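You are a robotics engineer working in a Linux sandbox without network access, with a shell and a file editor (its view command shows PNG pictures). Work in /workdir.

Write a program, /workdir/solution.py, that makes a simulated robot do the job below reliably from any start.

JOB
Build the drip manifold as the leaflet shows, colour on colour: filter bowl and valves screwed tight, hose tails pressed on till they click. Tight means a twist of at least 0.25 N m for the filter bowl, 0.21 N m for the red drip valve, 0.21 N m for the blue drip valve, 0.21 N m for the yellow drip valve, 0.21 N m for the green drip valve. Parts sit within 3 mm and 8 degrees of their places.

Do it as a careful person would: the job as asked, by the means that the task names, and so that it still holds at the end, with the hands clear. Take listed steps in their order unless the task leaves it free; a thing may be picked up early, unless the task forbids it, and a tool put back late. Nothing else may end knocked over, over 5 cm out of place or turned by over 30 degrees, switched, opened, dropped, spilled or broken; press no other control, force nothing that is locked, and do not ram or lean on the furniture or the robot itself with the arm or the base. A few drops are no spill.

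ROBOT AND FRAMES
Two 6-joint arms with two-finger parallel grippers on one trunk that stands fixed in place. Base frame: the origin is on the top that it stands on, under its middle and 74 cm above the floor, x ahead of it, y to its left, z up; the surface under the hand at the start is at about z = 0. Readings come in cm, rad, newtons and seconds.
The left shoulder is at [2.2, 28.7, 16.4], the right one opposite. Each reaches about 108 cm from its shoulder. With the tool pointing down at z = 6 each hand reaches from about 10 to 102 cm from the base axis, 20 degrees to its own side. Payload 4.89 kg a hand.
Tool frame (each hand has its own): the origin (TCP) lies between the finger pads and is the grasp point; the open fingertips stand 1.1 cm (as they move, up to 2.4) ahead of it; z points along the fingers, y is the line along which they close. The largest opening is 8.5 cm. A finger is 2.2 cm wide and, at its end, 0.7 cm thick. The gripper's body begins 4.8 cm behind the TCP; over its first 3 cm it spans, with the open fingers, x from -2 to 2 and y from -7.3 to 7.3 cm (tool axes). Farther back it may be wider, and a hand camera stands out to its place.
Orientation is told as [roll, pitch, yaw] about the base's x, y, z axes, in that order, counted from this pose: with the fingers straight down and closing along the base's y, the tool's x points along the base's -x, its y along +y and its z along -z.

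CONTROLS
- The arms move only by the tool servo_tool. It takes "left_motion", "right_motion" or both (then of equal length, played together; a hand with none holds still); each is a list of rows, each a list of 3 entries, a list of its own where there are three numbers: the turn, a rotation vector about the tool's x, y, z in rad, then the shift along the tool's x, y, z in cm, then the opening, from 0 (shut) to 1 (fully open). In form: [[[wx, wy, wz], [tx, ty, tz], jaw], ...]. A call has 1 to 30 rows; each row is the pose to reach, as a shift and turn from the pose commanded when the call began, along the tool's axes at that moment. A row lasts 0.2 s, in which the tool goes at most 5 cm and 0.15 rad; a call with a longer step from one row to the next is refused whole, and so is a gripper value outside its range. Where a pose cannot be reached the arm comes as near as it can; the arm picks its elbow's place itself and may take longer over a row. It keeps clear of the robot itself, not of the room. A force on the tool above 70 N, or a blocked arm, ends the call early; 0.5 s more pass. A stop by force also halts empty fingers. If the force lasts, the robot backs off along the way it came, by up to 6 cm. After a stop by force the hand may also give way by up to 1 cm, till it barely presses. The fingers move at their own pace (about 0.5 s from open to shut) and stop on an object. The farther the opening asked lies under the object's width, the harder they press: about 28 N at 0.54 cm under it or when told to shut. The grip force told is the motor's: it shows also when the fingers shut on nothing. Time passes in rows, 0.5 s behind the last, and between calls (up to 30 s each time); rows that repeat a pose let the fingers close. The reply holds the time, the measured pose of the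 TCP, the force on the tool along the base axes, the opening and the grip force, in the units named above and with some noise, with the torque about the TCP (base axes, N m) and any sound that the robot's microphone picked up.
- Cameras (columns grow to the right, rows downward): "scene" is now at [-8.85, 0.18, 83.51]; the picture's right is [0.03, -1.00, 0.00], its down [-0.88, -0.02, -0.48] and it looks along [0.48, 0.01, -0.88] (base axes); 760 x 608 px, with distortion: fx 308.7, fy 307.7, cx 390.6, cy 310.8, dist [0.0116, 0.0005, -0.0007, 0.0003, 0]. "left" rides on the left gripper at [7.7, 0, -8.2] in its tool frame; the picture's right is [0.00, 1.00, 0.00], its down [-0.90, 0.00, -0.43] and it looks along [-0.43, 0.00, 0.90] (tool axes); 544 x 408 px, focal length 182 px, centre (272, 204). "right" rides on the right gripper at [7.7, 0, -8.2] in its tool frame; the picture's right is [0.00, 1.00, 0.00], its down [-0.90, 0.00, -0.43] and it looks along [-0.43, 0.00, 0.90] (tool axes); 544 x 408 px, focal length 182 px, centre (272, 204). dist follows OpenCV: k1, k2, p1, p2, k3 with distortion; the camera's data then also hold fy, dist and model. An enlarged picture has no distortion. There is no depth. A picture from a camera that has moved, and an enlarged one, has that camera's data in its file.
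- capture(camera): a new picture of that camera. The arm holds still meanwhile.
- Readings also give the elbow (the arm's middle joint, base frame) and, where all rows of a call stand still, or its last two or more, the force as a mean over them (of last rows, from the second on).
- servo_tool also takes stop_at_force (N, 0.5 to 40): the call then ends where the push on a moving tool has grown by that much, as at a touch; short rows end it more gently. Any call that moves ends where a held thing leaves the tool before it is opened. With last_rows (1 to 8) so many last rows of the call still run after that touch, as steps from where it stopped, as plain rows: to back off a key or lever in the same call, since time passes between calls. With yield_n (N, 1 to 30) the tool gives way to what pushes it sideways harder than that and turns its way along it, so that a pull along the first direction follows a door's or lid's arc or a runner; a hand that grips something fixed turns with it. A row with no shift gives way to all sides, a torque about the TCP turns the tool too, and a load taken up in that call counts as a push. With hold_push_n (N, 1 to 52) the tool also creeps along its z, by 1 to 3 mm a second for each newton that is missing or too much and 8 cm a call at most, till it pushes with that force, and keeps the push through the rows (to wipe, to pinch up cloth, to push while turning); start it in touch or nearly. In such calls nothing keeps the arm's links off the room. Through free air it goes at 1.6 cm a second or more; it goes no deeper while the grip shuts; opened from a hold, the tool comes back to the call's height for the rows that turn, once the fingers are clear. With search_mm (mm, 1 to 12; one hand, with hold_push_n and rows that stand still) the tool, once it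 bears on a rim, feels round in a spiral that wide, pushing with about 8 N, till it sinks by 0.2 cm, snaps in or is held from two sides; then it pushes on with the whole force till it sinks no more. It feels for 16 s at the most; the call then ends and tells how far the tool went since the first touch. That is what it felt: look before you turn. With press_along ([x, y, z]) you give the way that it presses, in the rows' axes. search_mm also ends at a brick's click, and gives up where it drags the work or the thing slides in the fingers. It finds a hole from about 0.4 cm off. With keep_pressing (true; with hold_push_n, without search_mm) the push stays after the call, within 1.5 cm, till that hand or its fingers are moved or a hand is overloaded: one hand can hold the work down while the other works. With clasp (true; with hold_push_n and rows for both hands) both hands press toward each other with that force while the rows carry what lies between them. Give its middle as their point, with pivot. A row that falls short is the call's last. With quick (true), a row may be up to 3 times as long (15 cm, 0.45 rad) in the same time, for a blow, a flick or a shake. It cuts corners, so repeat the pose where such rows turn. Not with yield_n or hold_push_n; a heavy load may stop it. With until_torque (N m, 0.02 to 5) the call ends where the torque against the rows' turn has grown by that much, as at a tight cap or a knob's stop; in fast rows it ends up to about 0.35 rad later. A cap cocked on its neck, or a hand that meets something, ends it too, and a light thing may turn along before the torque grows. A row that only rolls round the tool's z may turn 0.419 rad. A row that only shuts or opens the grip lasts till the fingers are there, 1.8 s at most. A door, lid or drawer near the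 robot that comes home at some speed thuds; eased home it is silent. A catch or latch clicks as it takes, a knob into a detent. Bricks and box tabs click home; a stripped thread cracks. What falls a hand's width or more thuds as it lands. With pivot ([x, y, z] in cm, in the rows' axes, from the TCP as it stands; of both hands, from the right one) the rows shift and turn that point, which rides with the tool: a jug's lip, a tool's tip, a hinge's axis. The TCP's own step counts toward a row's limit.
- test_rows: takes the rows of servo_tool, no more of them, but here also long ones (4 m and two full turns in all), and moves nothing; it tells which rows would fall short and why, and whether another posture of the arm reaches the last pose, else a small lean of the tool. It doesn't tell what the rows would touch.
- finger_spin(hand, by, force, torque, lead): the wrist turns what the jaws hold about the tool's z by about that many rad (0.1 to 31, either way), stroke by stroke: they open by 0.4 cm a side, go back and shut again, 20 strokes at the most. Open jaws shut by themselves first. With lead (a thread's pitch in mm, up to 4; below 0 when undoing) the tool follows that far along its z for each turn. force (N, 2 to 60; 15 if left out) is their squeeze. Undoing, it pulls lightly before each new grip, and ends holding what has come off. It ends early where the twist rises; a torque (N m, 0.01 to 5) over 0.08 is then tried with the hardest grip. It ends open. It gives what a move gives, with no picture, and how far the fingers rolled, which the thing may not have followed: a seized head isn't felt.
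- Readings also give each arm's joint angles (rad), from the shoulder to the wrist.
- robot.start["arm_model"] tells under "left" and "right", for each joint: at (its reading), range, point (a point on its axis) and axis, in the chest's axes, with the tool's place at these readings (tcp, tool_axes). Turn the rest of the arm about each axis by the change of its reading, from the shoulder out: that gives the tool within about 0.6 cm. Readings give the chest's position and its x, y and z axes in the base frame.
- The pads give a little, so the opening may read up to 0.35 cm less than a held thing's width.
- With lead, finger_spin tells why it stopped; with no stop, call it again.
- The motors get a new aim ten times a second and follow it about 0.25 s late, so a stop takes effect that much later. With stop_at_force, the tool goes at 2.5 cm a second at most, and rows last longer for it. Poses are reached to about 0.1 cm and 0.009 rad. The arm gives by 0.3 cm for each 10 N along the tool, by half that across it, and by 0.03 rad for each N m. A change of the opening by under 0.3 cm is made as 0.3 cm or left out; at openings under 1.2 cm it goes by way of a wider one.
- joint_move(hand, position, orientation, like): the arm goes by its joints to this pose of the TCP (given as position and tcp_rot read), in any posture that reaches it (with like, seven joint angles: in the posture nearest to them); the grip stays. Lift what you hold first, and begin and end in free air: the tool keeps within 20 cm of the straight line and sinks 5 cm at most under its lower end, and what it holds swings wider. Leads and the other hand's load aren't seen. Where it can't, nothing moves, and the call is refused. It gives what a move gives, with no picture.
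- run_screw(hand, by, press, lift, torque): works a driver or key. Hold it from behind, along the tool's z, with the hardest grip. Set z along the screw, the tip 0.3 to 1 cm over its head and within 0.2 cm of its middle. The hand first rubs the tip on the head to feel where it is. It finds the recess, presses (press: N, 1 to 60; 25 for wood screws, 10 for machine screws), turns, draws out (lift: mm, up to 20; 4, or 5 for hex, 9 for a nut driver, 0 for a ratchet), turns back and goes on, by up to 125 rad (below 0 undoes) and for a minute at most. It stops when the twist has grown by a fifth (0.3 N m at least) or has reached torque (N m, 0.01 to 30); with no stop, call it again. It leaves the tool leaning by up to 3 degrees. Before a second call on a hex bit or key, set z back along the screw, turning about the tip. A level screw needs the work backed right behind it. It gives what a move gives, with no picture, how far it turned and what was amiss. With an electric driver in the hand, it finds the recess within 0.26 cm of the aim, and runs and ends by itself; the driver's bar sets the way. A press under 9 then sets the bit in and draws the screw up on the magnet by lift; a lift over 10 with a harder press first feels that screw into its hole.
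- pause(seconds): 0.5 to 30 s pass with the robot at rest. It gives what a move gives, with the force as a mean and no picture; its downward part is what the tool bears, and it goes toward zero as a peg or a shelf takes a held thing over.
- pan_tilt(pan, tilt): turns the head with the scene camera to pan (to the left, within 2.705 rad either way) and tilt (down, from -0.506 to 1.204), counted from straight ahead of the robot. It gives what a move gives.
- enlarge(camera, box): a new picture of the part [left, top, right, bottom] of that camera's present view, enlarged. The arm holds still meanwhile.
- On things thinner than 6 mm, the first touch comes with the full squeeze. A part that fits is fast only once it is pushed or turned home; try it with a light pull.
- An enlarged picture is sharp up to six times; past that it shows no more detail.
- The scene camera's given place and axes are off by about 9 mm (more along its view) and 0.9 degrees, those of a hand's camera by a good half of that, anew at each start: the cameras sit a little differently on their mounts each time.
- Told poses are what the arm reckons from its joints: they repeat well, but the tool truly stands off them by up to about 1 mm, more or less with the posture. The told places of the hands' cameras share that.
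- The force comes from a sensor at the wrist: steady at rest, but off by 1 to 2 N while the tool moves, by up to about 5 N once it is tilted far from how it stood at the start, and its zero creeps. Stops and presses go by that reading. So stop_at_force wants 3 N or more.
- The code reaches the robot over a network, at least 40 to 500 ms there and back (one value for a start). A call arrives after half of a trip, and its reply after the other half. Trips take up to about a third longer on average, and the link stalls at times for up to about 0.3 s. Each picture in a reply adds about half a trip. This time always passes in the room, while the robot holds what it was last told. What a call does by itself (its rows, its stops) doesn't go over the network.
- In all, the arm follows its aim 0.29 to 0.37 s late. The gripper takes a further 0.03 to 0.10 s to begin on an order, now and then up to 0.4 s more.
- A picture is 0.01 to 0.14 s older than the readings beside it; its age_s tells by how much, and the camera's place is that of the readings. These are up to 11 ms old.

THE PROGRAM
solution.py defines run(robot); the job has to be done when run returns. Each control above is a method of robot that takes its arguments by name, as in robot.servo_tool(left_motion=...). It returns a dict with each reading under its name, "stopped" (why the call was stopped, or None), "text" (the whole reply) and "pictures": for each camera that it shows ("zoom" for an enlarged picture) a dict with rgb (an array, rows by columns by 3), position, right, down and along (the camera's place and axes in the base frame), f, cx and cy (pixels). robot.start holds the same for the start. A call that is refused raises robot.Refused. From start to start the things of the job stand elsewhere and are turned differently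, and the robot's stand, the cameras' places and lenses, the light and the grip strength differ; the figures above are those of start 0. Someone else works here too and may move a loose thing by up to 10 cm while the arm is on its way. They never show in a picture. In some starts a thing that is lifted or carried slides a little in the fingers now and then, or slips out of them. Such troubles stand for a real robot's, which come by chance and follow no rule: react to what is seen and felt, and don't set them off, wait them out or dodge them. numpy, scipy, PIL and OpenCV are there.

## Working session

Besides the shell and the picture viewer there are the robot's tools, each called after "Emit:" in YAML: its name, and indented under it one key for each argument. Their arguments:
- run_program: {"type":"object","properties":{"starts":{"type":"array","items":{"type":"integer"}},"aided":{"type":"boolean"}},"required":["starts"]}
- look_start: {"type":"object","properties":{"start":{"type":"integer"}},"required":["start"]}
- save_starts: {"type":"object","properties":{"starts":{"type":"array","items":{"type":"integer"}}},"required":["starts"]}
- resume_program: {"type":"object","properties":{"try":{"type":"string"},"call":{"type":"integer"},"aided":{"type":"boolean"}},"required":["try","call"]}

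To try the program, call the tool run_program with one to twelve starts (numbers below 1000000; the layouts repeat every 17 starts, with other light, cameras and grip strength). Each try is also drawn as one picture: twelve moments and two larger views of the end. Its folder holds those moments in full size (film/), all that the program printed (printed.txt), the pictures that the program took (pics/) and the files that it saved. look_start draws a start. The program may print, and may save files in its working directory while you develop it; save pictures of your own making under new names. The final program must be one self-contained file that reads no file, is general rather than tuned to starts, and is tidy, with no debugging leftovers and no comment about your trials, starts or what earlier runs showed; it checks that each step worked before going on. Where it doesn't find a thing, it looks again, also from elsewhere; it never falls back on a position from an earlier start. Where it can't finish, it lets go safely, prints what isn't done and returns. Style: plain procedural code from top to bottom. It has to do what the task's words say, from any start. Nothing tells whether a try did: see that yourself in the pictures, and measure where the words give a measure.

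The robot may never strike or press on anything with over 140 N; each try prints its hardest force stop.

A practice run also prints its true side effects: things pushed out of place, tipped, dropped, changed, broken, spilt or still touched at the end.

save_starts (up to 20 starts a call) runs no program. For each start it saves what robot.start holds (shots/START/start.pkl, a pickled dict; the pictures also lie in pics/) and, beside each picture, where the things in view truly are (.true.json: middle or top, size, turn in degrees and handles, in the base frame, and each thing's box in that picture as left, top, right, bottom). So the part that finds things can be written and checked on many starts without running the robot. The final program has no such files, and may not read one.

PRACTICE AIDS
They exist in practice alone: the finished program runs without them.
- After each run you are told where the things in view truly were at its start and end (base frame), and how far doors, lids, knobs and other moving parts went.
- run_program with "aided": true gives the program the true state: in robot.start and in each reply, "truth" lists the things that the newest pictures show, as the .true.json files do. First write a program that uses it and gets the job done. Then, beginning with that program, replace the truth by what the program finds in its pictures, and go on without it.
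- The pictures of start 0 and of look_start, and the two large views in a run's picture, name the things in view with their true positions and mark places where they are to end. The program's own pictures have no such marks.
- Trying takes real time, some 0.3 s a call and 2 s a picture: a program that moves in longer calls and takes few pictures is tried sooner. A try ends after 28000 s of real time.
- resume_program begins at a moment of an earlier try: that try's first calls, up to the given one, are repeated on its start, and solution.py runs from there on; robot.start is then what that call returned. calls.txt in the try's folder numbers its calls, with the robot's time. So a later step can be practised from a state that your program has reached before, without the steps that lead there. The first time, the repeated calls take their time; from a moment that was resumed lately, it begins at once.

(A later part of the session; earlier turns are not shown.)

```bash
cd /workdir; cat src/a_shapes.py src/b_edges.py
```

```text
"""Builds the drip manifold: screen, seal, bowl, washers, valves, hose tails.

Lengths are in cm, angles in rad. Every part is a solid of revolution whose pose is
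found by fitting its outline and its colours to the pictures of the hand cameras.
"""
from types import SimpleNamespace

import cv2
import numpy as np
from scipy.spatial.transform import Rotation

# ---------------------------------------------------------------- geometry

UP = np.array([0.0, 0.0, 1.0])
DOWN = np.diag([-1.0, 1.0, -1.0])
COLOURS = ("green", "yellow", "blue", "red")


def turn(vector):
    return Rotation.from_rotvec(vector).as_matrix()


def unit(vector):
    return vector / (np.linalg.norm(vector, axis=-1, keepdims=True) + 1e-12)


def angle_between(a, b):
    return float(np.arccos(np.clip(a @ b, -1, 1)))


def swing(a, b):
    """Rotation vector of the shortest turn from direction a to direction b."""
    return unit(np.cross(a, b) + [1e-9, 0, 0]) * angle_between(a, b)


def grid(xs, ys, zs):
    return np.stack(np.meshgrid(xs, ys, zs, indexing="ij"), -1).reshape(-1, 3).astype(float)


def span(low, high, step):
    return np.linspace(low, high, int(np.ceil((high - low) / step)) + 1)


def circle(radius, z, count):
    angles = np.arange(count) * 2 * np.pi / count
    return np.c_[radius * np.cos(angles), radius * np.sin(angles), np.full(count, z)]


def lathe(*corners):
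    """Solid of revolution from its section: (radius, height, paint up to the next corner)."""
    profile = np.array([c[:2] for c in corners], float)
    paints = [c[2] for c in corners]
    sides = np.roll(profile, -1, 0) - profile
    lengths = np.hypot(*sides.T)
    normals = np.c_[sides[:, 1], -sides[:, 0]] / lengths[:, None]
    points, facing, areas, point_paints = [], [], [], []
    for corner, side, length, normal, paint in zip(profile, sides, lengths, normals, paints):
        rings = int(np.ceil(length / 0.5))
        for share in (np.arange(rings) + 0.5) / rings:
            radius, z = corner + share * side
            count = max(4, int(14 * radius))
            points.append(circle(radius, z, count))
            facing.append(circle(normal[0], normal[1], count))
            areas += [2 * np.pi * radius * length / rings / count] * count
            point_paints += [paint] * count
    section = np.zeros((1000, 400), np.uint8)
    cv2.fillPoly(section, [np.int32(np.round(100 * profile + [0, 100]))], 1)
    return dict(profile=profile, paints=paints, sides=sides, lengths=lengths, normals=normals,
                points=np.vstack(points), facing=np.vstack(facing), areas=np.array(areas),
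                point_paints=np.array(point_paints), radius=profile[:, 0].max(),
                height=profile[:, 1].max(), section=cv2.erode(section, np.ones((3, 3), np.uint8)))


def rubber_ring(inner, outer, height=0.36, bevel=0.06):
    corners = ((inner, bevel), (inner + bevel, 0), (outer - bevel, 0), (outer, bevel),
               (outer, height - bevel), (outer - bevel, height), (inner + bevel, height), (inner, height - bevel))
    return lathe(*((radius, z, "own") for radius, z in corners))


# The paint "own" stands for the colour of the part; "" is a face of no certain look.
SHAPES = {
    "screen": lathe((1.04, 0, "white"), (1.3, 0, "white"), (1.4, 0.1, "white"), (1.4, 0.65, "white"),
                    (1.32, 0.65, "mesh"), (1.32, 4.95, "white"), (1.4, 4.95, "white"),
                    (1.4, 5.5, "white"), (1.3, 5.6, "white"), (1.04, 5.6, "")),
    "seal": rubber_ring(2.19, 2.8),
    "bowl": lathe((2.2, 0, "black"), (2.72, 0, "black"), (2.72, 2.18, "black"), (2.57, 2.3, "black"),
                  (2.56, 5.67, "black"), (2.42, 6.32, "black"), (1.5, 6.8, "black"), (0, 6.8, ""),
                  (0, 6.3, "black"), (2.2, 5.7, "black")),
    "washer": rubber_ring(1.065, 1.63),
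    "valve": lathe((1.13, 0, "own"), (1.6, 0, "own"), (1.6, 1.8, "black"), (1.2, 2.22, "black"),
                   (1.19, 3.77, "black"), (1.35, 3.84, "black"), (1.35, 4.01, "black"),
                   (0.8, 4.01, "grey"), (0.8, 5.56, "grey"), (0.65, 5.8, "grey"), (0.44, 5.8, ""),
                   (0.44, 1.6, ""), (1.13, 1.6, "")),
    "tail": lathe((0.85, 0, "own"), (1.44, 0, "own"), (1.44, 2.15, "grey"), (1.29, 2.77, "grey"),
                  (0.57, 3.17, "grey"), (0.57, 5.0, "grey"), (0.39, 5.0, ""), (0.39, 2.2, ""),
                  (0.85, 2.2, "")),
    "port": lathe((0, 5.8, ""), (1.6, 5.8, ""), (1.6, 6.24, "own"), (1.05, 6.24, "grey"),
                  (1.05, 7.53, "grey"), (0.91, 7.88, "grey"), (0, 7.88, "")),
    "head": lathe((1.43, 5.5, ""), (2.7, 5.5, ""), (2.7, 6.2, ""), (2.1, 6.2, "grey"),
                  (2.1, 7.52, "grey"), (2.05, 7.64, "grey"), (1.55, 7.64, "grey"), (1.43, 7.49, "")),
    "gauge": lathe((0, 7.22, ""), (1.72, 7.22, ""), (1.72, 7.23, "white"), (0, 7.23, "")),
}
RINGS = ("seal", "washer")
REVERSIBLE = (*RINGS, "screen")
LEVER_Z = 3.0

# The board, in its own frame: the origin is on the table under its middle.
BOARD_HALF = (8.0, 13.5)
BOARD_TOP, PIPE_TOP = 2.12, 5.6
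PORTS = [np.array([-3.39, y, 0.0]) for y in (-9.9, -3.3, 3.3, 9.9)]
HEAD = np.array([4.61, 6.6, 0.0])
GAUGE = np.array([4.61, -5.5, 0.0])
PATCH_X, PATCH_HALF = (-7.8, -6.38), 2.41
# The leaflet, in its own frame: the origin is the middle of its lower edge.
LEAFLET_HALF, LEAFLET_DEPTH, LEAFLET_FOOT = 21.0, 19.3, 0.45
LEAFLET_RISE = np.array([14.85, 0.0, 25.75])


def solid(kind, colour, origin, axes):
    return dict(kind=kind, colour=colour, origin=np.array(origin, float), axes=axes)


def to_world(thing, points):
    return thing["origin"] + np.asarray(points) @ thing["axes"].T


def to_local(thing, points):
    return (np.asarray(points) - thing["origin"]) @ thing["axes"]


def compose(frame, thing):
    """A thing given in the frame, told in the base frame."""
    return dict(thing, origin=to_world(frame, thing["origin"]), axes=frame["axes"] @ thing["axes"])


def relative(frame, thing):
    """A thing given in the base frame, told in the frame."""
    return dict(thing, origin=to_local(frame, thing["origin"]), axes=frame["axes"].T @ thing["axes"])


def name_of(part):
    return part["kind"], part["colour"]


def skin(part):
    return to_world(part, SHAPES[part["kind"]]["points"])


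def middle(part):
    return to_world(part, UP * SHAPES[part["kind"]]["height"] / 2)


def moved(thing, shift, rotation=np.zeros(3), pivot=np.zeros(3)):
    matrix = turn(rotation)
    return dict(thing, origin=pivot + shift + matrix @ (thing["origin"] - pivot), axes=matrix @ thing["axes"])


def inside(part, points):
    """Which points lie in the material of the part."""
    local = to_local(part, points)
    rows = np.clip(np.round(100 * local[..., 2] + 100), 0, 999).astype(int)
    columns = np.clip(np.round(100 * np.hypot(local[..., 0], local[..., 1])), 0, 399).astype(int)
    return SHAPES[part["kind"]]["section"][rows, columns] > 0


def hidden(points, eye, parts):
    """Which points the parts hide from the eye."""
    steps = 0.1 + 0.06 * np.arange(36) + 0.006 * np.arange(36) ** 2
    rays = points[:, None] + unit(eye - points)[:, None] * steps[:, None]
    covered = np.zeros(len(points), bool)
    for part in parts:
        covered |= inside(part, rays).any(1)
    return covered


def outline(part, eye):
    """Points and tangents of the part's edges as the eye sees them."""
    shape = SHAPES[part["kind"]]
    local_eye = to_local(part, eye)
    distance, bearing = np.hypot(*local_eye[:2]) + 1e-9, np.arctan2(local_eye[1], local_eye[0])
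    points, tangents = [np.zeros((0, 3))], [np.zeros((0, 3))]
    for i, (radius, z) in enumerate(shape["profile"]):
        paints, side, normal = [shape["paints"][i - 1], shape["paints"][i]], shape["sides"][i], shape["normals"][i]
        if radius > 0 and any(paints):
            ring = circle(1, 0, int(24 * radius))
            sight = np.c_[ring @ local_eye - radius, np.full(len(ring), local_eye[2] - z)]
            facing = sight @ shape["normals"][[i - 1, i]].T / np.linalg.norm(local_eye)
            rim = (facing.prod(1) < 0) & (shape["normals"][i - 1] @ side < 0)
            seam = (facing * shape["lengths"][[i - 1, i]] > 0.07).all(1) & (paints[0] != paints[1])
            points.append(ring[rim | seam] * radius + z * UP)
            tangents.append(np.cross(UP, ring[rim | seam]))
        if paints[1] and normal[0] > 0.01:
            cosine = (normal @ (radius, z) - normal[1] * local_eye[2]) / (normal[0] * distance)
            count = int(shape["lengths"][i] / 0.25) if abs(cosine) < 1 else 0
            for sign in (-1, 1) if count else ():
                angle = bearing + sign * np.arccos(cosine)
                plane = np.array([[np.cos(angle), np.sin(angle), 0], UP])
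                points.append(((radius, z) + np.outer((np.arange(count) + 0.5) / count, side)) @ plane)
                tangents.append(np.tile(unit(side) @ plane, (count, 1)))
    points, tangents = to_world(part, np.vstack(points)), np.vstack(tangents) @ part["axes"].T
    seen = ~hidden(points, eye, [part, *part.get("beside", [])])
    return points[seen], tangents[seen]


def surface(part, eye):
    """Points, paints and apparent areas of the part's faces as the eye sees them."""
    shape = SHAPES[part["kind"]]
    points = skin(part)
    cosines = (shape["facing"] @ part["axes"].T * unit(eye - points)).sum(1)
    seen = np.flatnonzero((cosines > 0.1) & (shape["point_paints"] != ""))
    seen = seen[~hidden(points[seen], eye, [part, *part.get("beside", [])])]
    paints = np.where(shape["point_paints"] == "own", str(part["colour"]), shape["point_paints"])
    return points[seen], paints[seen], (shape["areas"] * cosines)[seen]


def polyline(thing, corners, step):
    """Points and tangents along straight edges given in the thing's frame."""
    corners = to_world(thing, corners)
    points, tangents = [], []
    for a, b in zip(corners[:-1], corners[1:]):
        count = int(np.linalg.norm(b - a) / step)
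        points += [a + (b - a) * (k + 0.5) / count for k in range(count)]
        tangents += [unit(b - a)] * count
    return np.array(points), np.array(tangents)


def fittings(board):
    """The ports, the filter head and the gauge of the board, and the parts mounted so far."""
    places = [("port", colour, port) for colour, port in zip(board["colours"], PORTS)]
    places += [("head", None, HEAD), ("gauge", None, GAUGE), *board["mounted"]]
    return [solid(kind, colour, to_world(board, place), board["axes"]) for kind, colour, place in places]


def board_outline(board, eye):
    solids = fittings(board)
    pieces = [outline(one, eye) for one in solids]
    for port in PORTS:
        corners = [(PATCH_X[i], port[1] + j * PATCH_HALF, BOARD_TOP)
                   for i, j in ((0, -1), (0, 1), (1, 1), (1, -1), (0, -1))]
        pieces.append(polyline(board, corners, 0.45))
    points, tangents = (np.vstack(column) for column in zip(*pieces))
    seen = ~hidden(points, eye, solids)
    return points[seen], tangents[seen]


def leaflet_outline(leaflet, eye):
    side = np.array([0, LEAFLET_HALF, 0])
    return polyline(leaflet, [side + 0.6 * LEAFLET_RISE, side, -side, -side + 0.6 * LEAFLET_RISE], 0.5)


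# ---------------------------------------------------------------- pictures

def ramp(values, zero, one):
    return np.clip((values - zero) / (one - zero), 0, 1)


def paint_maps(rgb):
    """For each paint, how well each pixel suits it (0 to 1)."""
    hue, saturation, value = cv2.split(cv2.cvtColor(rgb, cv2.COLOR_RGB2HSV))
    hue = (hue + 60) % 360 - 60
    maps = {}
    for paint, hues, least in (("red", (-25, -15, 14, 20), 0.38 + 0.2 * ramp(hue, 6, 15)),
                               ("orange", (7, 12, 24, 29), 0.6),
                               ("yellow", (27, 33, 52, 60), 0.62 - 0.14 * ramp(hue, 36, 44)),
                               ("green", (52, 68, 155, 175), 0.39),
                               ("blue", (185, 205, 270, 300), 0.22 - 0.08 * ramp(hue, 222, 235))):
        maps[paint] = (ramp(hue, *hues[:2]) * ramp(hue, hues[3], hues[2])
                       * ramp(saturation - least, -0.06, 0.06) * ramp(saturation * value, 10, 20))
    maps["table"] = ramp(hue, 45, 60) * ramp(hue, 190, 170) * ramp(saturation, 0.1, 0.18)
    not_table = 1 - maps["table"]
    pale = ramp(saturation, 0.3, 0.18) * not_table
    maps["black"] = ramp(value, 115, 65) * ramp(saturation * value, 40, 20) * not_table
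    maps["grey"] = pale * ramp(value, 55, 85)
    maps["white"] = pale * ramp(value, 120, 180)
    maps["paper"] = ramp(saturation, 0.38, 0.29) * ramp(value, 85, 115) * not_table
    return maps


def direction_map(rgb):
    """The doubled direction across the edges, as a vector that is short where there are none."""
    dx, dy = cv2.Sobel(rgb, -1, 1, 0) / 8, cv2.Sobel(rgb, -1, 0, 1) / 8
    xx, xy, yy = (cv2.GaussianBlur(product.sum(2), (0, 0), 1.5) for product in (dx * dx, dx * dy, dy * dy))
    return np.dstack([xx - yy, 2 * xy]) / (xx + yy + 12)[..., None]


def make_view(picture, fix):
    """A picture with its camera; fix is the camera's shift and turn on its mount."""
    view = dict(told_axes=np.array([picture["right"], picture["down"], picture["along"]]).T,
                told_eye=np.array(picture["position"], float), f=picture["f"],
                centre=np.array([picture["cx"], picture["cy"]]) - 0.5,
                rgb=cv2.GaussianBlur(np.asarray(picture["rgb"], np.float32), (0, 0), 0.8))
    view.update(paint=paint_maps(view["rgb"]), direction=direction_map(view["rgb"]),
                free=np.pad(np.ones(np.subtract(view["rgb"].shape[:2], 6), np.uint8), 3))
    return corrected(view, fix)


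def corrected(view, fix):
    return dict(view, eye=view["told_eye"] + view["told_axes"] @ fix[:3], axes=view["told_axes"] @ turn(fix[3:]))


def project(view, points):
    local = (points - view["eye"]) @ view["axes"]
    return view["f"] * local[..., :2] / np.maximum(local[..., 2:], 0.1) + view["centre"]


def in_picture(view, points):
    """Which points the view shows; the gripper covers some of it."""
    return sample(view["free"], np.atleast_2d(project(view, points))).reshape(np.shape(points)[:-1]) > 0


def blanked(view, image, point_sets):
    """The image without the parts of the view that the point sets take up."""
    image = image.copy()
    for points in point_sets:
        points = points[(points - view["eye"]) @ view["axes"][:, 2] > 1]
        if len(points):
            cv2.fillConvexPoly(image, cv2.convexHull(np.int32(project(view, points))), 0)
    return image


def sample(image, pixels, border=cv2.BORDER_CONSTANT):
    """The image's values at a list or a table of pixels."""
    table = np.clip(pixels, -9999, 9999).astype(np.float32).reshape(len(pixels), -1, 2)
    values = cv2.remap(image, table, None, cv2.INTER_LINEAR, borderMode=border)
    return values.reshape(pixels.shape[:-1] + image.shape[2:])


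def match_edges(view, points, tangents, reach):
    """Looks across an outline for the picture's edges, up to reach cm away.

    Returns the points in view, the directions in which they are measured, how far each
    lies off its edge and whether an edge was found at all.
    """
    shown = in_picture(view, points)
    points, tangents = points[shown], tangents[shown]
    if not len(points):
        return points, points, np.zeros(0), np.zeros(0, bool)
    normals = unit(np.cross(tangents, points - view["eye"]))
    pixels = project(view, points)
    along = unit(project(view, points + 0.01 * tangents) - pixels)
    across = np.c_[-along[:, 1], along[:, 0]]
    scale = ((project(view, points + 0.01 * normals) - pixels) * across).sum(1) / 0.01
    width = max(2.0, np.round(reach * np.median(np.abs(scale))))
    steps = np.arange(-width - 1, width + 1.1, 0.5)
    lines = pixels[:, None] + across[:, None] * steps[:, None]
    strips = sum(sample(view["rgb"], lines + k * along[:, None], cv2.BORDER_REPLICATE) for k in (-1.5, 0, 1.5)) / 3
    slopes = np.linalg.norm(strips[:, 2:] - strips[:, :-2], axis=2)
    before, here, after = slopes[:, :-2], slopes[:, 1:-1], slopes[:, 2:]
    peaks = (here >= before) & (here >= after) & (here > 4)
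    best = (peaks * np.sqrt(here) * np.exp(-(steps[2:-2] / width) ** 2)).argmax(1)
    before, here, after = (values[np.arange(len(best)), best] for values in (before, here, after))
    offsets = steps[best + 2] + np.clip(0.25 * (before - after) / np.minimum(before - 2 * here + after, -1e-6), -1, 1)
    return points, normals, -offsets / scale, peaks.any(1)


def robust_step(jacobian, errors, tolerance, gone, freedom):
    """The step that lessens the errors, outliers aside, while gone + step keeps near freedom."""
    step, stiffness = np.zeros(len(freedom)), np.asarray(freedom, float) ** -2
    for _ in range(8):
        weights = 0.1 / (tolerance ** 2 + (errors + jacobian @ step) ** 2)
        step = -np.linalg.solve(jacobian.T @ (jacobian * weights[:, None]) + np.diag(stiffness),
                                jacobian.T @ (weights * errors) + gone * stiffness)
    return step


def edge_equations(view, thing, edges_of, reach, pivot):
    """Errors of a thing's outline in a view, and how they change with its shift and turn."""
    points, normals, errors, found = match_edges(view, *edges_of(thing, view["eye"]), reach)
    return np.c_[normals, np.cross(points - pivot, normals)][found], errors[found]


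def fit(thing, edges_of, views, freedom, reaches, pivot, frame=np.eye(3)):
    """Moves a thing till its outline lies on the edges in the views.

    freedom tells how far it may shift along and turn about the axes of the frame.
    """
    gone, basis = np.zeros(6), np.kron(np.eye(2), frame)
    for reach in reaches:
        jacobians, errors = zip(*(edge_equations(view, thing, edges_of, reach, pivot) for view in views))
        step = robust_step(np.vstack(jacobians) @ basis, np.concatenate(errors), reach / 4, gone, freedom)
        thing = moved(thing, frame @ step[:3], frame @ step[3:], pivot)
        gone, pivot = gone + step, pivot + frame @ step[:3]
    return thing


def alignments(view, points, tangents, shifts):
    """For each shift and each point of an outline, how well it runs along an edge of the picture."""
    u, v = unit(project(view, points + 0.01 * tangents) - project(view, points)).T
    directions = sample(view["direction"], project(view, points + shifts[:, None]))
    return (directions * np.c_[v * v - u * u, -2 * u * v]).sum(2)


def edge_support(view, points, tangents):
    """The share of an outline, as far as it is in view, that lies on edges of the picture."""
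    if not len(points) or in_picture(view, points).sum() < 10:
        return 0.0
    aligned = alignments(view, points, tangents, np.zeros((1, 3)))[0, in_picture(view, points)]
    points, _, errors, found = match_edges(view, points, tangents, 0.2)
    tolerances = np.hypot(0.06, 1.5 * np.linalg.norm(points - view["eye"], axis=1) / view["f"])
    return float(np.mean(found * np.exp(-0.5 * (errors / tolerances) ** 2) * ramp(aligned, -0.2, 0.4)))


def calibrate(board, views):
    """Fits the board and the camera's place on its mount to views from several sides."""
    shifts = grid(span(-3, 3, 0.25), span(-3, 3, 0.25), span(-2.4, 2.4, 0.4))
    wanted = []
    for view in views:
        edges = board_outline(board, view["eye"])
        wanted.append(shifts[np.concatenate([alignments(view, *edges, some).sum(1) for some in np.array_split(shifts, 25)]).argmax()])
    causes = np.vstack([np.c_[np.diag([1, 1, 0]), -view["axes"], np.zeros((3, 3))] for view in views])
    step = np.linalg.lstsq(causes, np.concatenate(wanted), rcond=None)[0]
    gone, freedom = np.zeros(9), [3, 3, 0.1, 0.6, 0.6, 0.9, 0.012, 0.012, 0.012]
    for reach in (0.8, 0.6, 0.6, 0.4, 0.4, 0.3, 0.3, 0.2, 0.2, 0.15, 0.15, 0.15):
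        gone += step
        board = moved(board, np.r_[step[:2], 0], step[2] * UP, board["origin"])
        views = [corrected(view, gone[3:]) for view in views]
        jacobians, errors = [], []
        for view in views:
            jacobian, error = edge_equations(view, board, board_outline, reach, view["eye"])
            normals, moments = jacobian[:, :3], jacobian[:, 3:]
            about_board = moments + np.cross(view["eye"] - board["origin"], normals)
            jacobians.append(np.c_[normals[:, :2], about_board[:, 2], -normals @ view["axes"], -moments @ view["axes"]])
            errors.append(error)
        step = robust_step(np.vstack(jacobians), np.concatenate(errors), reach / 4, gone, freedom)
    return board, gone[3:], min(edge_support(view, *board_outline(board, view["eye"])) for view in views)
```

```bash
cd /workdir; cat src/c_find.py src/d_move.py
```

```text
# ---------------------------------------------------------------- finding things

FLAT = [2, 2, 1e-4, 1e-6, 1e-6, 0.1]
TABLE_X, TABLE_Y, CELL = (4, 76), (-72, 72), 0.4
RING_TILTS, TALL_TILTS = (0, 0.4, 0.8, 1.2), (0, 1.69, 0.3, 1.15, 2.2, np.pi)
# The shares of a face that must show its paint for no likeness and for full likeness.
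PAINT_SHARES = {"grey": (0.2, 0.75), "orange": (0.05, 0.6), "white": (0.05, 0.5)}
# What some paints look like in deep shade; such pixels count for a third.
IN_SHADE = {"blue": "black", "grey": "black", "white": "grey"}
SURE, LIKELY = 0.7, 0.5


def from_above(view, image, z):
    """The image laid onto the level plane at height z, and the places of its cells."""
    xs, ys = np.arange(*TABLE_X, CELL), np.arange(*TABLE_Y, CELL)
    places = grid(xs, ys, [z]).reshape(len(xs), len(ys), 3)
    return sample(image, project(view, places)), places


def best_flat_pose(views, marks, yaws):
    """The pose on the table at which the marks (paints, weight, points at one height) add up most."""
    layers = []
    for paints, weight, points in marks:
        layer = sum(from_above(view, 2 * sum(view["paint"][paint] for paint in paints) - 1, points[0][2])[0]
                    for view in views)
        layers.append((cv2.GaussianBlur(np.clip(layer, -1, 1), (0, 0), 1) * weight / len(points), points))
    best = (-np.inf, None, None)
    for yaw in yaws:
        axes, total = turn(yaw * UP), 0
        for layer, points in layers:
            for cells in np.round(points @ axes.T / CELL).astype(int):
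                total = total + np.roll(layer, -cells[:2], (0, 1))
        if total.max() > best[0]:
            cell = np.array(np.unravel_index(total.argmax(), total.shape))
            best = (total.max(), np.r_[cell * CELL + (TABLE_X[0], TABLE_Y[0]), 0], axes)
    return best[0] / len(marks), dict(origin=best[1], axes=best[2])


def patch_points(port):
    return grid([np.mean(PATCH_X)], port[1] + np.array([-1.6, 0, 1.6]), [BOARD_TOP])


def detect_board(views, mounted):
    """The board's pose and the colours of its ports, or None."""
    marks = [(COLOURS, 1, np.vstack([patch_points(port) for port in PORTS])),
             (COLOURS, 1, np.vstack([port + circle(1.35, 6.24, 4) for port in PORTS])),
             (["white"], 0.25, np.array([GAUGE + 7.23 * UP]))]
    guesses = [(*best_flat_pose([view], marks, np.arange(-np.pi, np.pi, np.pi / 45)), view) for view in views]
    _, board, view = max(guesses, key=lambda guess: guess[0])
    colours = [max(COLOURS, key=lambda colour: sample(view["paint"][colour], pixels).sum())
               for pixels in (project(view, to_world(board, patch_points(port))) for port in PORTS)]
    board = dict(board, colours=colours, mounted=mounted)
    board = fit(board, board_outline, [view], FLAT, (0.6, 0.5, 0.4, 0.3), board["origin"])
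    return board if len(set(colours)) == 4 and edge_support(view, *board_outline(board, view["eye"])) > 0.3 else None


def detect_leaflet(views):
    """The leaflet's pose, from the pale margin along its edges, or None."""
    guesses, ys = [(1.2, None)], np.linspace(-20, 20, 11)
    for paints in (["paper"], ["grey"], ["white"]):
        marks = [(paints, 1, grid([0.3], ys, [1])), (paints, -1, grid([-0.8], ys, [0]))]
        for rise in (0.07 * LEAFLET_RISE, 0.2 * LEAFLET_RISE):
            marks += [(paints, sign, rise + grid([0], [-y, y], [0])) for sign, y in ((1, 20.4), (-1, 21.8))]
        leaflet = moved(best_flat_pose(views, marks, np.arange(-0.8, 0.8, 0.025))[1], LEAFLET_FOOT * UP)
        leaflet = fit(leaflet, leaflet_outline, views, FLAT, (0.8, 0.6, 0.4, 0.3), leaflet["origin"])
        sides = [polyline(leaflet, [(0, y, 0), (0, y, 0) + 0.3 * LEAFLET_RISE], 0.5) for y in (-LEAFLET_HALF, LEAFLET_HALF)]
        guesses.append((sum(max(edge_support(view, *side) * in_picture(view, side[0]).mean() for view in views)
                            for side in sides), leaflet))
    return max(guesses, key=lambda guess: guess[0])[1]


def shift_scores(view, part, shifts):
    """For each shift of the part, how well its paints and its outline suit the view."""
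    points, paints, areas = surface(part, view["eye"])
    scores = 0.2 * alignments(view, *outline(part, view["eye"]), shifts).sum(1)
    for paint in set(paints) & set(view["paint"]):
        chosen = paints == paint
        values = sample(view["paint"][paint], project(view, points[chosen] + shifts[:, None]))
        scores += (2 * values - 1) @ areas[chosen] * (1 if paint in ("black", "grey") else 2)
    return scores


def likeness(view, part):
    """How much the view looks like the part at its pose (0 to 1)."""
    points, paints, areas = surface(part, view["eye"])
    result = edge_support(view, *outline(part, view["eye"]))
    for paint in set(paints) & set(view["paint"]):
        chosen = paints == paint
        pixels, shown = project(view, points[chosen]), areas[chosen] * in_picture(view, points[chosen])
        suits = np.maximum(sample(view["paint"][paint], pixels), sample(view["paint"][IN_SHADE.get(paint, paint)], pixels) / 3)
        result *= float(ramp((suits @ shown + 0.15) / (shown.sum() + 0.2), *PAINT_SHARES.get(paint, (0.05, 0.4))))
    return result


def rated(part, views):
    """The part with its likeness in the two views that show it best."""
    values = sorted(likeness(view, part) if in_picture(view, middle(part)) else 0 for view in views)
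    return dict(part, likeness=float(np.mean(values[-2:])))


def seeds(view, kind, colour, scenery):
    """Places at which the view shows a spot of the colour, with their strengths."""
    layer, places = from_above(view, blanked(view, view["paint"][colour] * view["free"], scenery), 2)
    blur = 0.8 * SHAPES[kind]["radius"] / CELL
    spots = cv2.GaussianBlur(layer, (0, 0), blur) - cv2.GaussianBlur(layer, (0, 0), 2.5 * blur)
    peaks = (spots == cv2.dilate(spots, np.ones((7, 7), np.uint8))) & (spots > 0.02)
    return [(strength, place, view) for strength, place in zip(spots[peaks], places[peaks])]


def explain(place, view, views, kind, colour, tilt):
    """The best pose, at about that tilt, of a part that shows its colour at a place in the view."""
    shape, sight = SHAPES[kind], (view["eye"] - place) / (view["eye"] - place)[2]
    steps = np.linspace(-1, 1, 13) * max(1.3, 0.8 * shape["radius"])
    shifts, guesses = grid(steps, steps, [0]), []
    for hinge in circle(tilt, 0, max(1, round(24 * np.sin(tilt)))):
        part = solid(kind, colour, place, turn(hinge))
        part["origin"][2] += 0.6 - skin(part)[:, 2].min()
        points, paints, areas = surface(part, view["eye"])
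        if colour in paints and not (kind == "screen" and part["axes"][:, 2] @ (UP + unit(place)) < 0):
            spot = np.average(points[paints == colour], 0, areas[paints == colour])
            part = moved(part, place + sight * (spot[2] - place[2]) - spot)
            scores = shift_scores(view, part, shifts)
            guesses.append((scores.max(), moved(part, shifts[scores.argmax()])))
    best = dict(likeness=0)
    for score, part in sorted(guesses, key=lambda guess: -guess[0])[:2]:
        showing = [other for other in views if in_picture(other, middle(part))]
        if score < 0 or len(showing) < 2:
            continue
        sight = view["eye"] - middle(part)
        shifts = np.outer(np.arange(-0.8, 7.5, 0.2), sight / sight[2])
        part = moved(part, shifts[sum(np.maximum(shift_scores(other, part, shifts), 0) for other in showing).argmax()])
        part = fit(part, outline, showing, [1, 1, 1, 0.2, 0.2, 0.2], (0.5, 0.4, 0.3, 0.25, 0.2, 0.2), middle(part))
        best = max(best, rated(part, views), key=lambda one: one["likeness"])
    return best


def refined(part, views, thorough=False):
    """A loose part fitted anew; if thorough, other tilts and places close by are tried too."""
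    guesses, centre = [part], middle(part)
    if thorough:
        shifts = grid(*[span(-1.2, 1.2, 0.3)] * 3)
        for tilt in [np.zeros(3), *circle(0.25, 0, 5) @ part["axes"].T]:
            guess = moved(part, 0, tilt, centre)
            guesses.append(moved(guess, shifts[sum(shift_scores(view, guess, shifts) for view in views).argmax()]))
    reaches = (0.5, 0.4, 0.3, 0.2, 0.15, 0.15)
    part = max((rated(fit(guess, outline, views, [1, 1, 1, 0.2, 0.2, 0.2], reaches, centre), views)
                for guess in guesses), key=lambda one: one["likeness"])
    if part["kind"] in REVERSIBLE and part["axes"][2, 2] < -0.2:
        part = moved(part, 0, np.pi * part["axes"][:, 0], middle(part))
    if angle_between(part["axes"][:, 2], UP) > 0.3:
        return part
    upright = moved(part, 0, swing(part["axes"][:, 2], UP), middle(part))
    upright = rated(fit(upright, outline, views, [1, 1, 1, 1e-6, 1e-6, 1e-6], reaches[2:], middle(part)), views)
    return upright if upright["likeness"] > part["likeness"] - 0.08 else part


def lever_direction(valve, views):
    """The way that the valve's lever points, from where its colour shows beside the black body."""
    def evidence(direction):
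        knob = to_world(valve, np.vstack([direction * radius + np.cross(UP, direction) * aside + LEVER_Z * UP
                                          for radius in (1.45, 1.7) for aside in (-0.35, 0, 0.35)]))
        total = 0
        for view in views:
            onward = to_local(valve, knob[:, None] + unit(knob - view["eye"])[:, None] * span(0, 5, 0.1)[:, None])
            before_nut = ((np.hypot(onward[..., 0], onward[..., 1]) < 1.7) & (np.abs(onward[..., 2] - 0.9) < 1)).any(1)
            shown = in_picture(view, knob) & ~hidden(knob, view["eye"], [valve])
            total += (sample(view["paint"][valve["colour"]], project(view, knob)) - np.where(before_nut, 1, 0.4)) @ shown
        return total
    return valve["axes"] @ max(circle(1, 0, 36), key=evidence)


def overlap(a, b):
    return np.linalg.norm(skin(a).mean(0) - skin(b).mean(0)) < 0.6 + max(SHAPES[one["kind"]]["radius"] for one in (a, b))


def detect_parts(views, wanted, scenery, known):
    """The poses of the wanted (kind, colour) parts that two of the views show, known solids aside."""
    found = []
    spots = {name: sorted((seed for view in views for seed in seeds(view, *name, scenery)),
                          key=lambda seed: -seed[0])[:(2 + wanted.count(name)) * len(views)] for name in wanted}
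    for stage in range(len(TALL_TILTS)):
        for (kind, colour), candidates in spots.items():
            tilts = RING_TILTS if colour == "orange" else TALL_TILTS
            for _, place, view in candidates if stage < len(tilts) else ():
                sure = [part for part in found if part["likeness"] > SURE and part["colour"] == colour]
                if sum(part["kind"] == kind for part in sure) >= wanted.count((kind, colour)):
                    break
                sight = unit(view["eye"] - place)
                if any(np.linalg.norm(np.cross(middle(part) - place, sight)) < 2.6 for part in sure):
                    continue
                part = explain(place, view, views, kind, colour, tilts[stage])
                rivals = known + [other for other in found if other["likeness"] > part["likeness"]]
                if part["likeness"] > LIKELY and can_rest(part) and not any(overlap(part, other) for other in rivals):
                    found = [other for other in found if not overlap(part, other)] + [part]
    found.sort(key=lambda part: -part["likeness"])
    return [part for name in spots
            for part in [one for one in found if (one["kind"], one["colour"]) == name][:wanted.count(name)]]


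def scenery_of(board, leaflet):
    """Point sets whose colours are no loose parts."""
    sets = [to_world(board, grid(PATCH_X, port[1] + np.array([-2.6, 2.6]), [BOARD_TOP - 0.3, BOARD_TOP + 0.3]))
            for port in PORTS]
    sets += [to_world(one, SHAPES[one["kind"]]["points"] * (1.1, 1.1, 1)) for one in fittings(board)]
    if leaflet:
        ys = span(-LEAFLET_HALF, LEAFLET_HALF, 4)
        sets.append(to_world(leaflet, np.vstack([grid([0], ys, [0]) + share * LEAFLET_RISE for share in span(0, 1, 0.1)])))
    return sets


# ---------------------------------------------------------------- the arms

SIDES = {"left": 1, "right": -1}
FULL_GAP = 8.5
WRIST_BACK, WRIST_ASIDE, MAX_TWIST = 24.2, 12.7, 2.9
KEEP_OUT = 27
# Parts of the hand camera's picture: all that lies beside the fingers, and somewhat more.
NARROW, WIDE = (118, 0, 426, 231), (90, 0, 454, 273)

state = SimpleNamespace()


class Setback(Exception):
    """A step did not work out; the caller looks again and retries."""


def begin(robot):
    """Sets up what the program knows of the robot and, as yet, of the table."""
    state.robot, state.readings, state.sounds = robot, dict(robot.start), ""
    state.board, state.leaflet, state.bare, state.loose = None, None, None, []
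    state.hand, state.held, state.placed = None, None, False
    state.tried, state.bumps, state.mirages = [], [], []
    state.bases, state.gaps, state.fixes, state.cameras = {}, {}, {}, {}
    for state.hand in SIDES:
        picture, pose = robot.start["pictures"][state.hand], tool_pose()
        axes = np.array([picture["right"], picture["down"], picture["along"]]).T
        state.cameras[state.hand] = dict(eye=to_local(pose, picture["position"]), axes=pose["axes"].T @ axes,
                                         f=picture["f"], centre=np.array([picture["cx"], picture["cy"]], float))
        state.bases[state.hand] = np.add(robot.start["arm_model"][state.hand]["point"][0], robot.start["chest position"])[:2]
        state.gaps[state.hand], state.fixes[state.hand] = FULL_GAP, np.zeros(6)


def command(control, **arguments):
    reply = getattr(state.robot, control)(**arguments)
    state.readings.update(reply)
    state.sounds += str(reply.get("heard") or "")
    return reply


def reading(name):
    """The last reading of the hand at work."""
    return state.readings[f"{state.hand}_{name}"]


def tool_pose():
    axes = Rotation.from_euler("xyz", reading("tcp_rot")).as_matrix() @ DOWN
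    return dict(origin=np.array(reading("position"), float), axes=axes)


def upright_pose(position, yaw):
    return dict(origin=np.array(position, float), axes=turn(yaw * UP) @ DOWN)


def backed(pose, distance):
    return dict(pose, origin=pose["origin"] - distance * pose["axes"][:, 2])


def raised(pose, z):
    return moved(pose, max(0, z - pose["origin"][2]) * UP)


def tip_ahead(gap):
    """How far the fingertips stand ahead of the TCP; they swing forward as they close."""
    return -3.28 + np.sqrt(5.7 ** 2 - (0.49 * gap - 0.5) ** 2)


def finger_boxes(gap):
    """Tips, fingers, knuckles and links as x, y and z ranges in the tool frame."""
    tip, half = tip_ahead(gap), gap / 2
    return [((-depth, depth), sorted((side * inner, side * outer)), zs) for side in (-1, 1)
            for depth, inner, outer, zs in ((1.1, half, half + 0.75, (tip - 0.7, tip)),
                                            (1.1, half, half + 1.4, (tip - 3.7, tip - 0.7)),
                                            (2, half, half + 3.3, (-4.5, tip - 3.7)),
                                            (2, 0, 5.3 + 0.5 * half, (-6, -4.3)),
                                            (2, 0, 6.4 + 0.24 * half, (-7, -6)))]


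def off_base(position, radius):
    """The position, moved out to that distance from the arm's own base if it lies nearer."""
    outward = np.r_[position[:2] - state.bases[state.hand], 0]
    return position + unit(outward) * max(0, radius - np.linalg.norm(outward))


def heading(pose):
    """The yaw of the tool at which the last wrist joint is in the middle of its range."""
    x, y = backed(pose, WRIST_BACK)["origin"][:2] - state.bases[state.hand]
    return np.arctan2(y, x) + SIDES[state.hand] * np.arcsin(WRIST_ASIDE / max(np.hypot(x, y), 20))


def attitude(pose):
    """The tool's lean as a rotation vector, and how far the wrist is twisted from its middle."""
    lean = swing(-UP, pose["axes"][:, 2])
    level = turn(-lean) @ pose["axes"] @ DOWN
    return lean, (np.arctan2(level[1, 0], level[0, 0]) - heading(pose) + np.pi) % (2 * np.pi) - np.pi


def line(start, goal, step=4.0):
    """Poses from start to goal that keep the wrist in its range and off the arm's own base."""
    ends, radii = [], [KEEP_OUT]
    for pose in (start, goal):
        lean, twist = attitude(pose)
        ends.append(np.r_[pose["origin"], lean, heading(pose) + twist])
        radii.append(np.linalg.norm(pose["origin"][:2] - state.bases[state.hand]))
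    change = ends[1] - ends[0]
    count = int(max(np.linalg.norm(change[:3]) / step, (np.linalg.norm(change[3:6]) + abs(change[6])) / 0.14)) + 1
    return [dict(origin=off_base(values[:3], min(radii)), axes=turn(values[3:6]) @ turn(values[6] * UP) @ DOWN)
            for values in np.linspace(*ends, count + 1)[1:]]


def row(rotation, shift, gap):
    return [[float(v) for v in rotation], [float(v) for v in shift], float(np.clip(gap / FULL_GAP, 0, 1))]


def still_rows(count, gap):
    return [row((0, 0, 0), (0, 0, 0), gap)] * count


def rows_through(start, poses, gap):
    rows, last = [], np.zeros(3)
    for pose in poses:
        rotation = Rotation.from_matrix(start["axes"].T @ pose["axes"]).as_rotvec()
        ways = rotation, rotation - 2 * np.pi * unit(rotation)
        last = ways[np.linalg.norm(ways - last, axis=1).argmin()]
        rows.append(row(last.round(6), to_local(start, pose["origin"]).round(6), gap))
    return rows


def fingers_empty():
    return reading("finger_gap") < 0.15


def servo(rows, **options):
    """Plays rows; raises a Setback if the held part is gone afterwards."""
    reply = command("servo_tool", **{f"{state.hand}_motion": rows}, **options)
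    state.gaps[state.hand] = rows[-1][2] * FULL_GAP
    if state.held and fingers_empty():
        raise Setback("it slipped out of the fingers")
    return reply


def follow(poses, gap=None, guard=None):
    """Moves through the poses. With a guard force, returns whether a touch stopped the move."""
    start, options = tool_pose(), {"stop_at_force": guard} if guard else {}
    for first in range(0, len(poses), 22):
        chunk = poses[first:first + 22]
        reply = servo(rows_through(start, chunk, state.gaps[state.hand] if gap is None else gap), **options)
        if reply["stopped"] and guard:
            return True
        if reply["stopped"] or np.linalg.norm(tool_pose()["origin"] - chunk[-1]["origin"]) > 2.5:
            raise Setback(reply["stopped"] or "a pose was out of reach")
        start = chunk[-1]
    return False


def move(goal, gap=None, guard=None, step=4.0):
    return follow(line(tool_pose(), goal, step), gap, guard)


def settle(goal):
    """Takes out what is left of the error after a move."""
    for _ in range(2):
        command("pause", seconds=0.5)
        if np.linalg.norm(backed(tool_pose(), -2)["origin"] - backed(goal, -2)["origin"]) < 0.06:
            return
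        move(goal)


def set_gap(gap):
    if gap > 0:
        state.held = None
    servo(still_rows(1, gap))
    return reading("finger_gap")


def reachable(poses):
    """Asks the robot whether the tool can go over the top to the first pose and on through the rest."""
    start = tool_pose()
    way = line(raised(start, 20), raised(poses[0], 20))[::-1][::4][::-1] + poses
    reply = command("test_rows", **{f"{state.hand}_motion": rows_through(start, way, state.gaps[state.hand])})
    return "every row is in reach" in reply["text"]


def look(box=NARROW):
    """A view from the hand's camera, with what the gripper and its load cover marked."""
    picture = command("enlarge", camera=state.hand, box=[float(edge) for edge in box])["pictures"]["zoom"]
    view = make_view(picture, state.fixes[state.hand])
    cover = [to_world(tool_pose(), grid(*ranges)) for ranges in finger_boxes(reading("finger_gap"))]
    if state.held:
        cover.append(skin(compose(tool_pose(), state.held)))
    return dict(view, whole=view["free"], free=blanked(view, view["free"], cover))


def look_at(points, margin):
    """An enlarged view of the points, with a margin in cm round them."""
    camera, points = state.cameras[state.hand], to_local(tool_pose(), np.atleast_2d(points))
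    pixels, size = project(camera, points), 2 * camera["centre"]
    half = np.ptp(pixels, axis=0) / 2 + margin * camera["f"] / np.linalg.norm(points - camera["eye"], axis=1).min()
    half = size * np.clip((half / size).max(), 0.09, 0.5)
    centre = np.clip((pixels.min(0) + pixels.max(0)) / 2, half, size - half)
    return look(np.r_[centre - half, centre + half])
```

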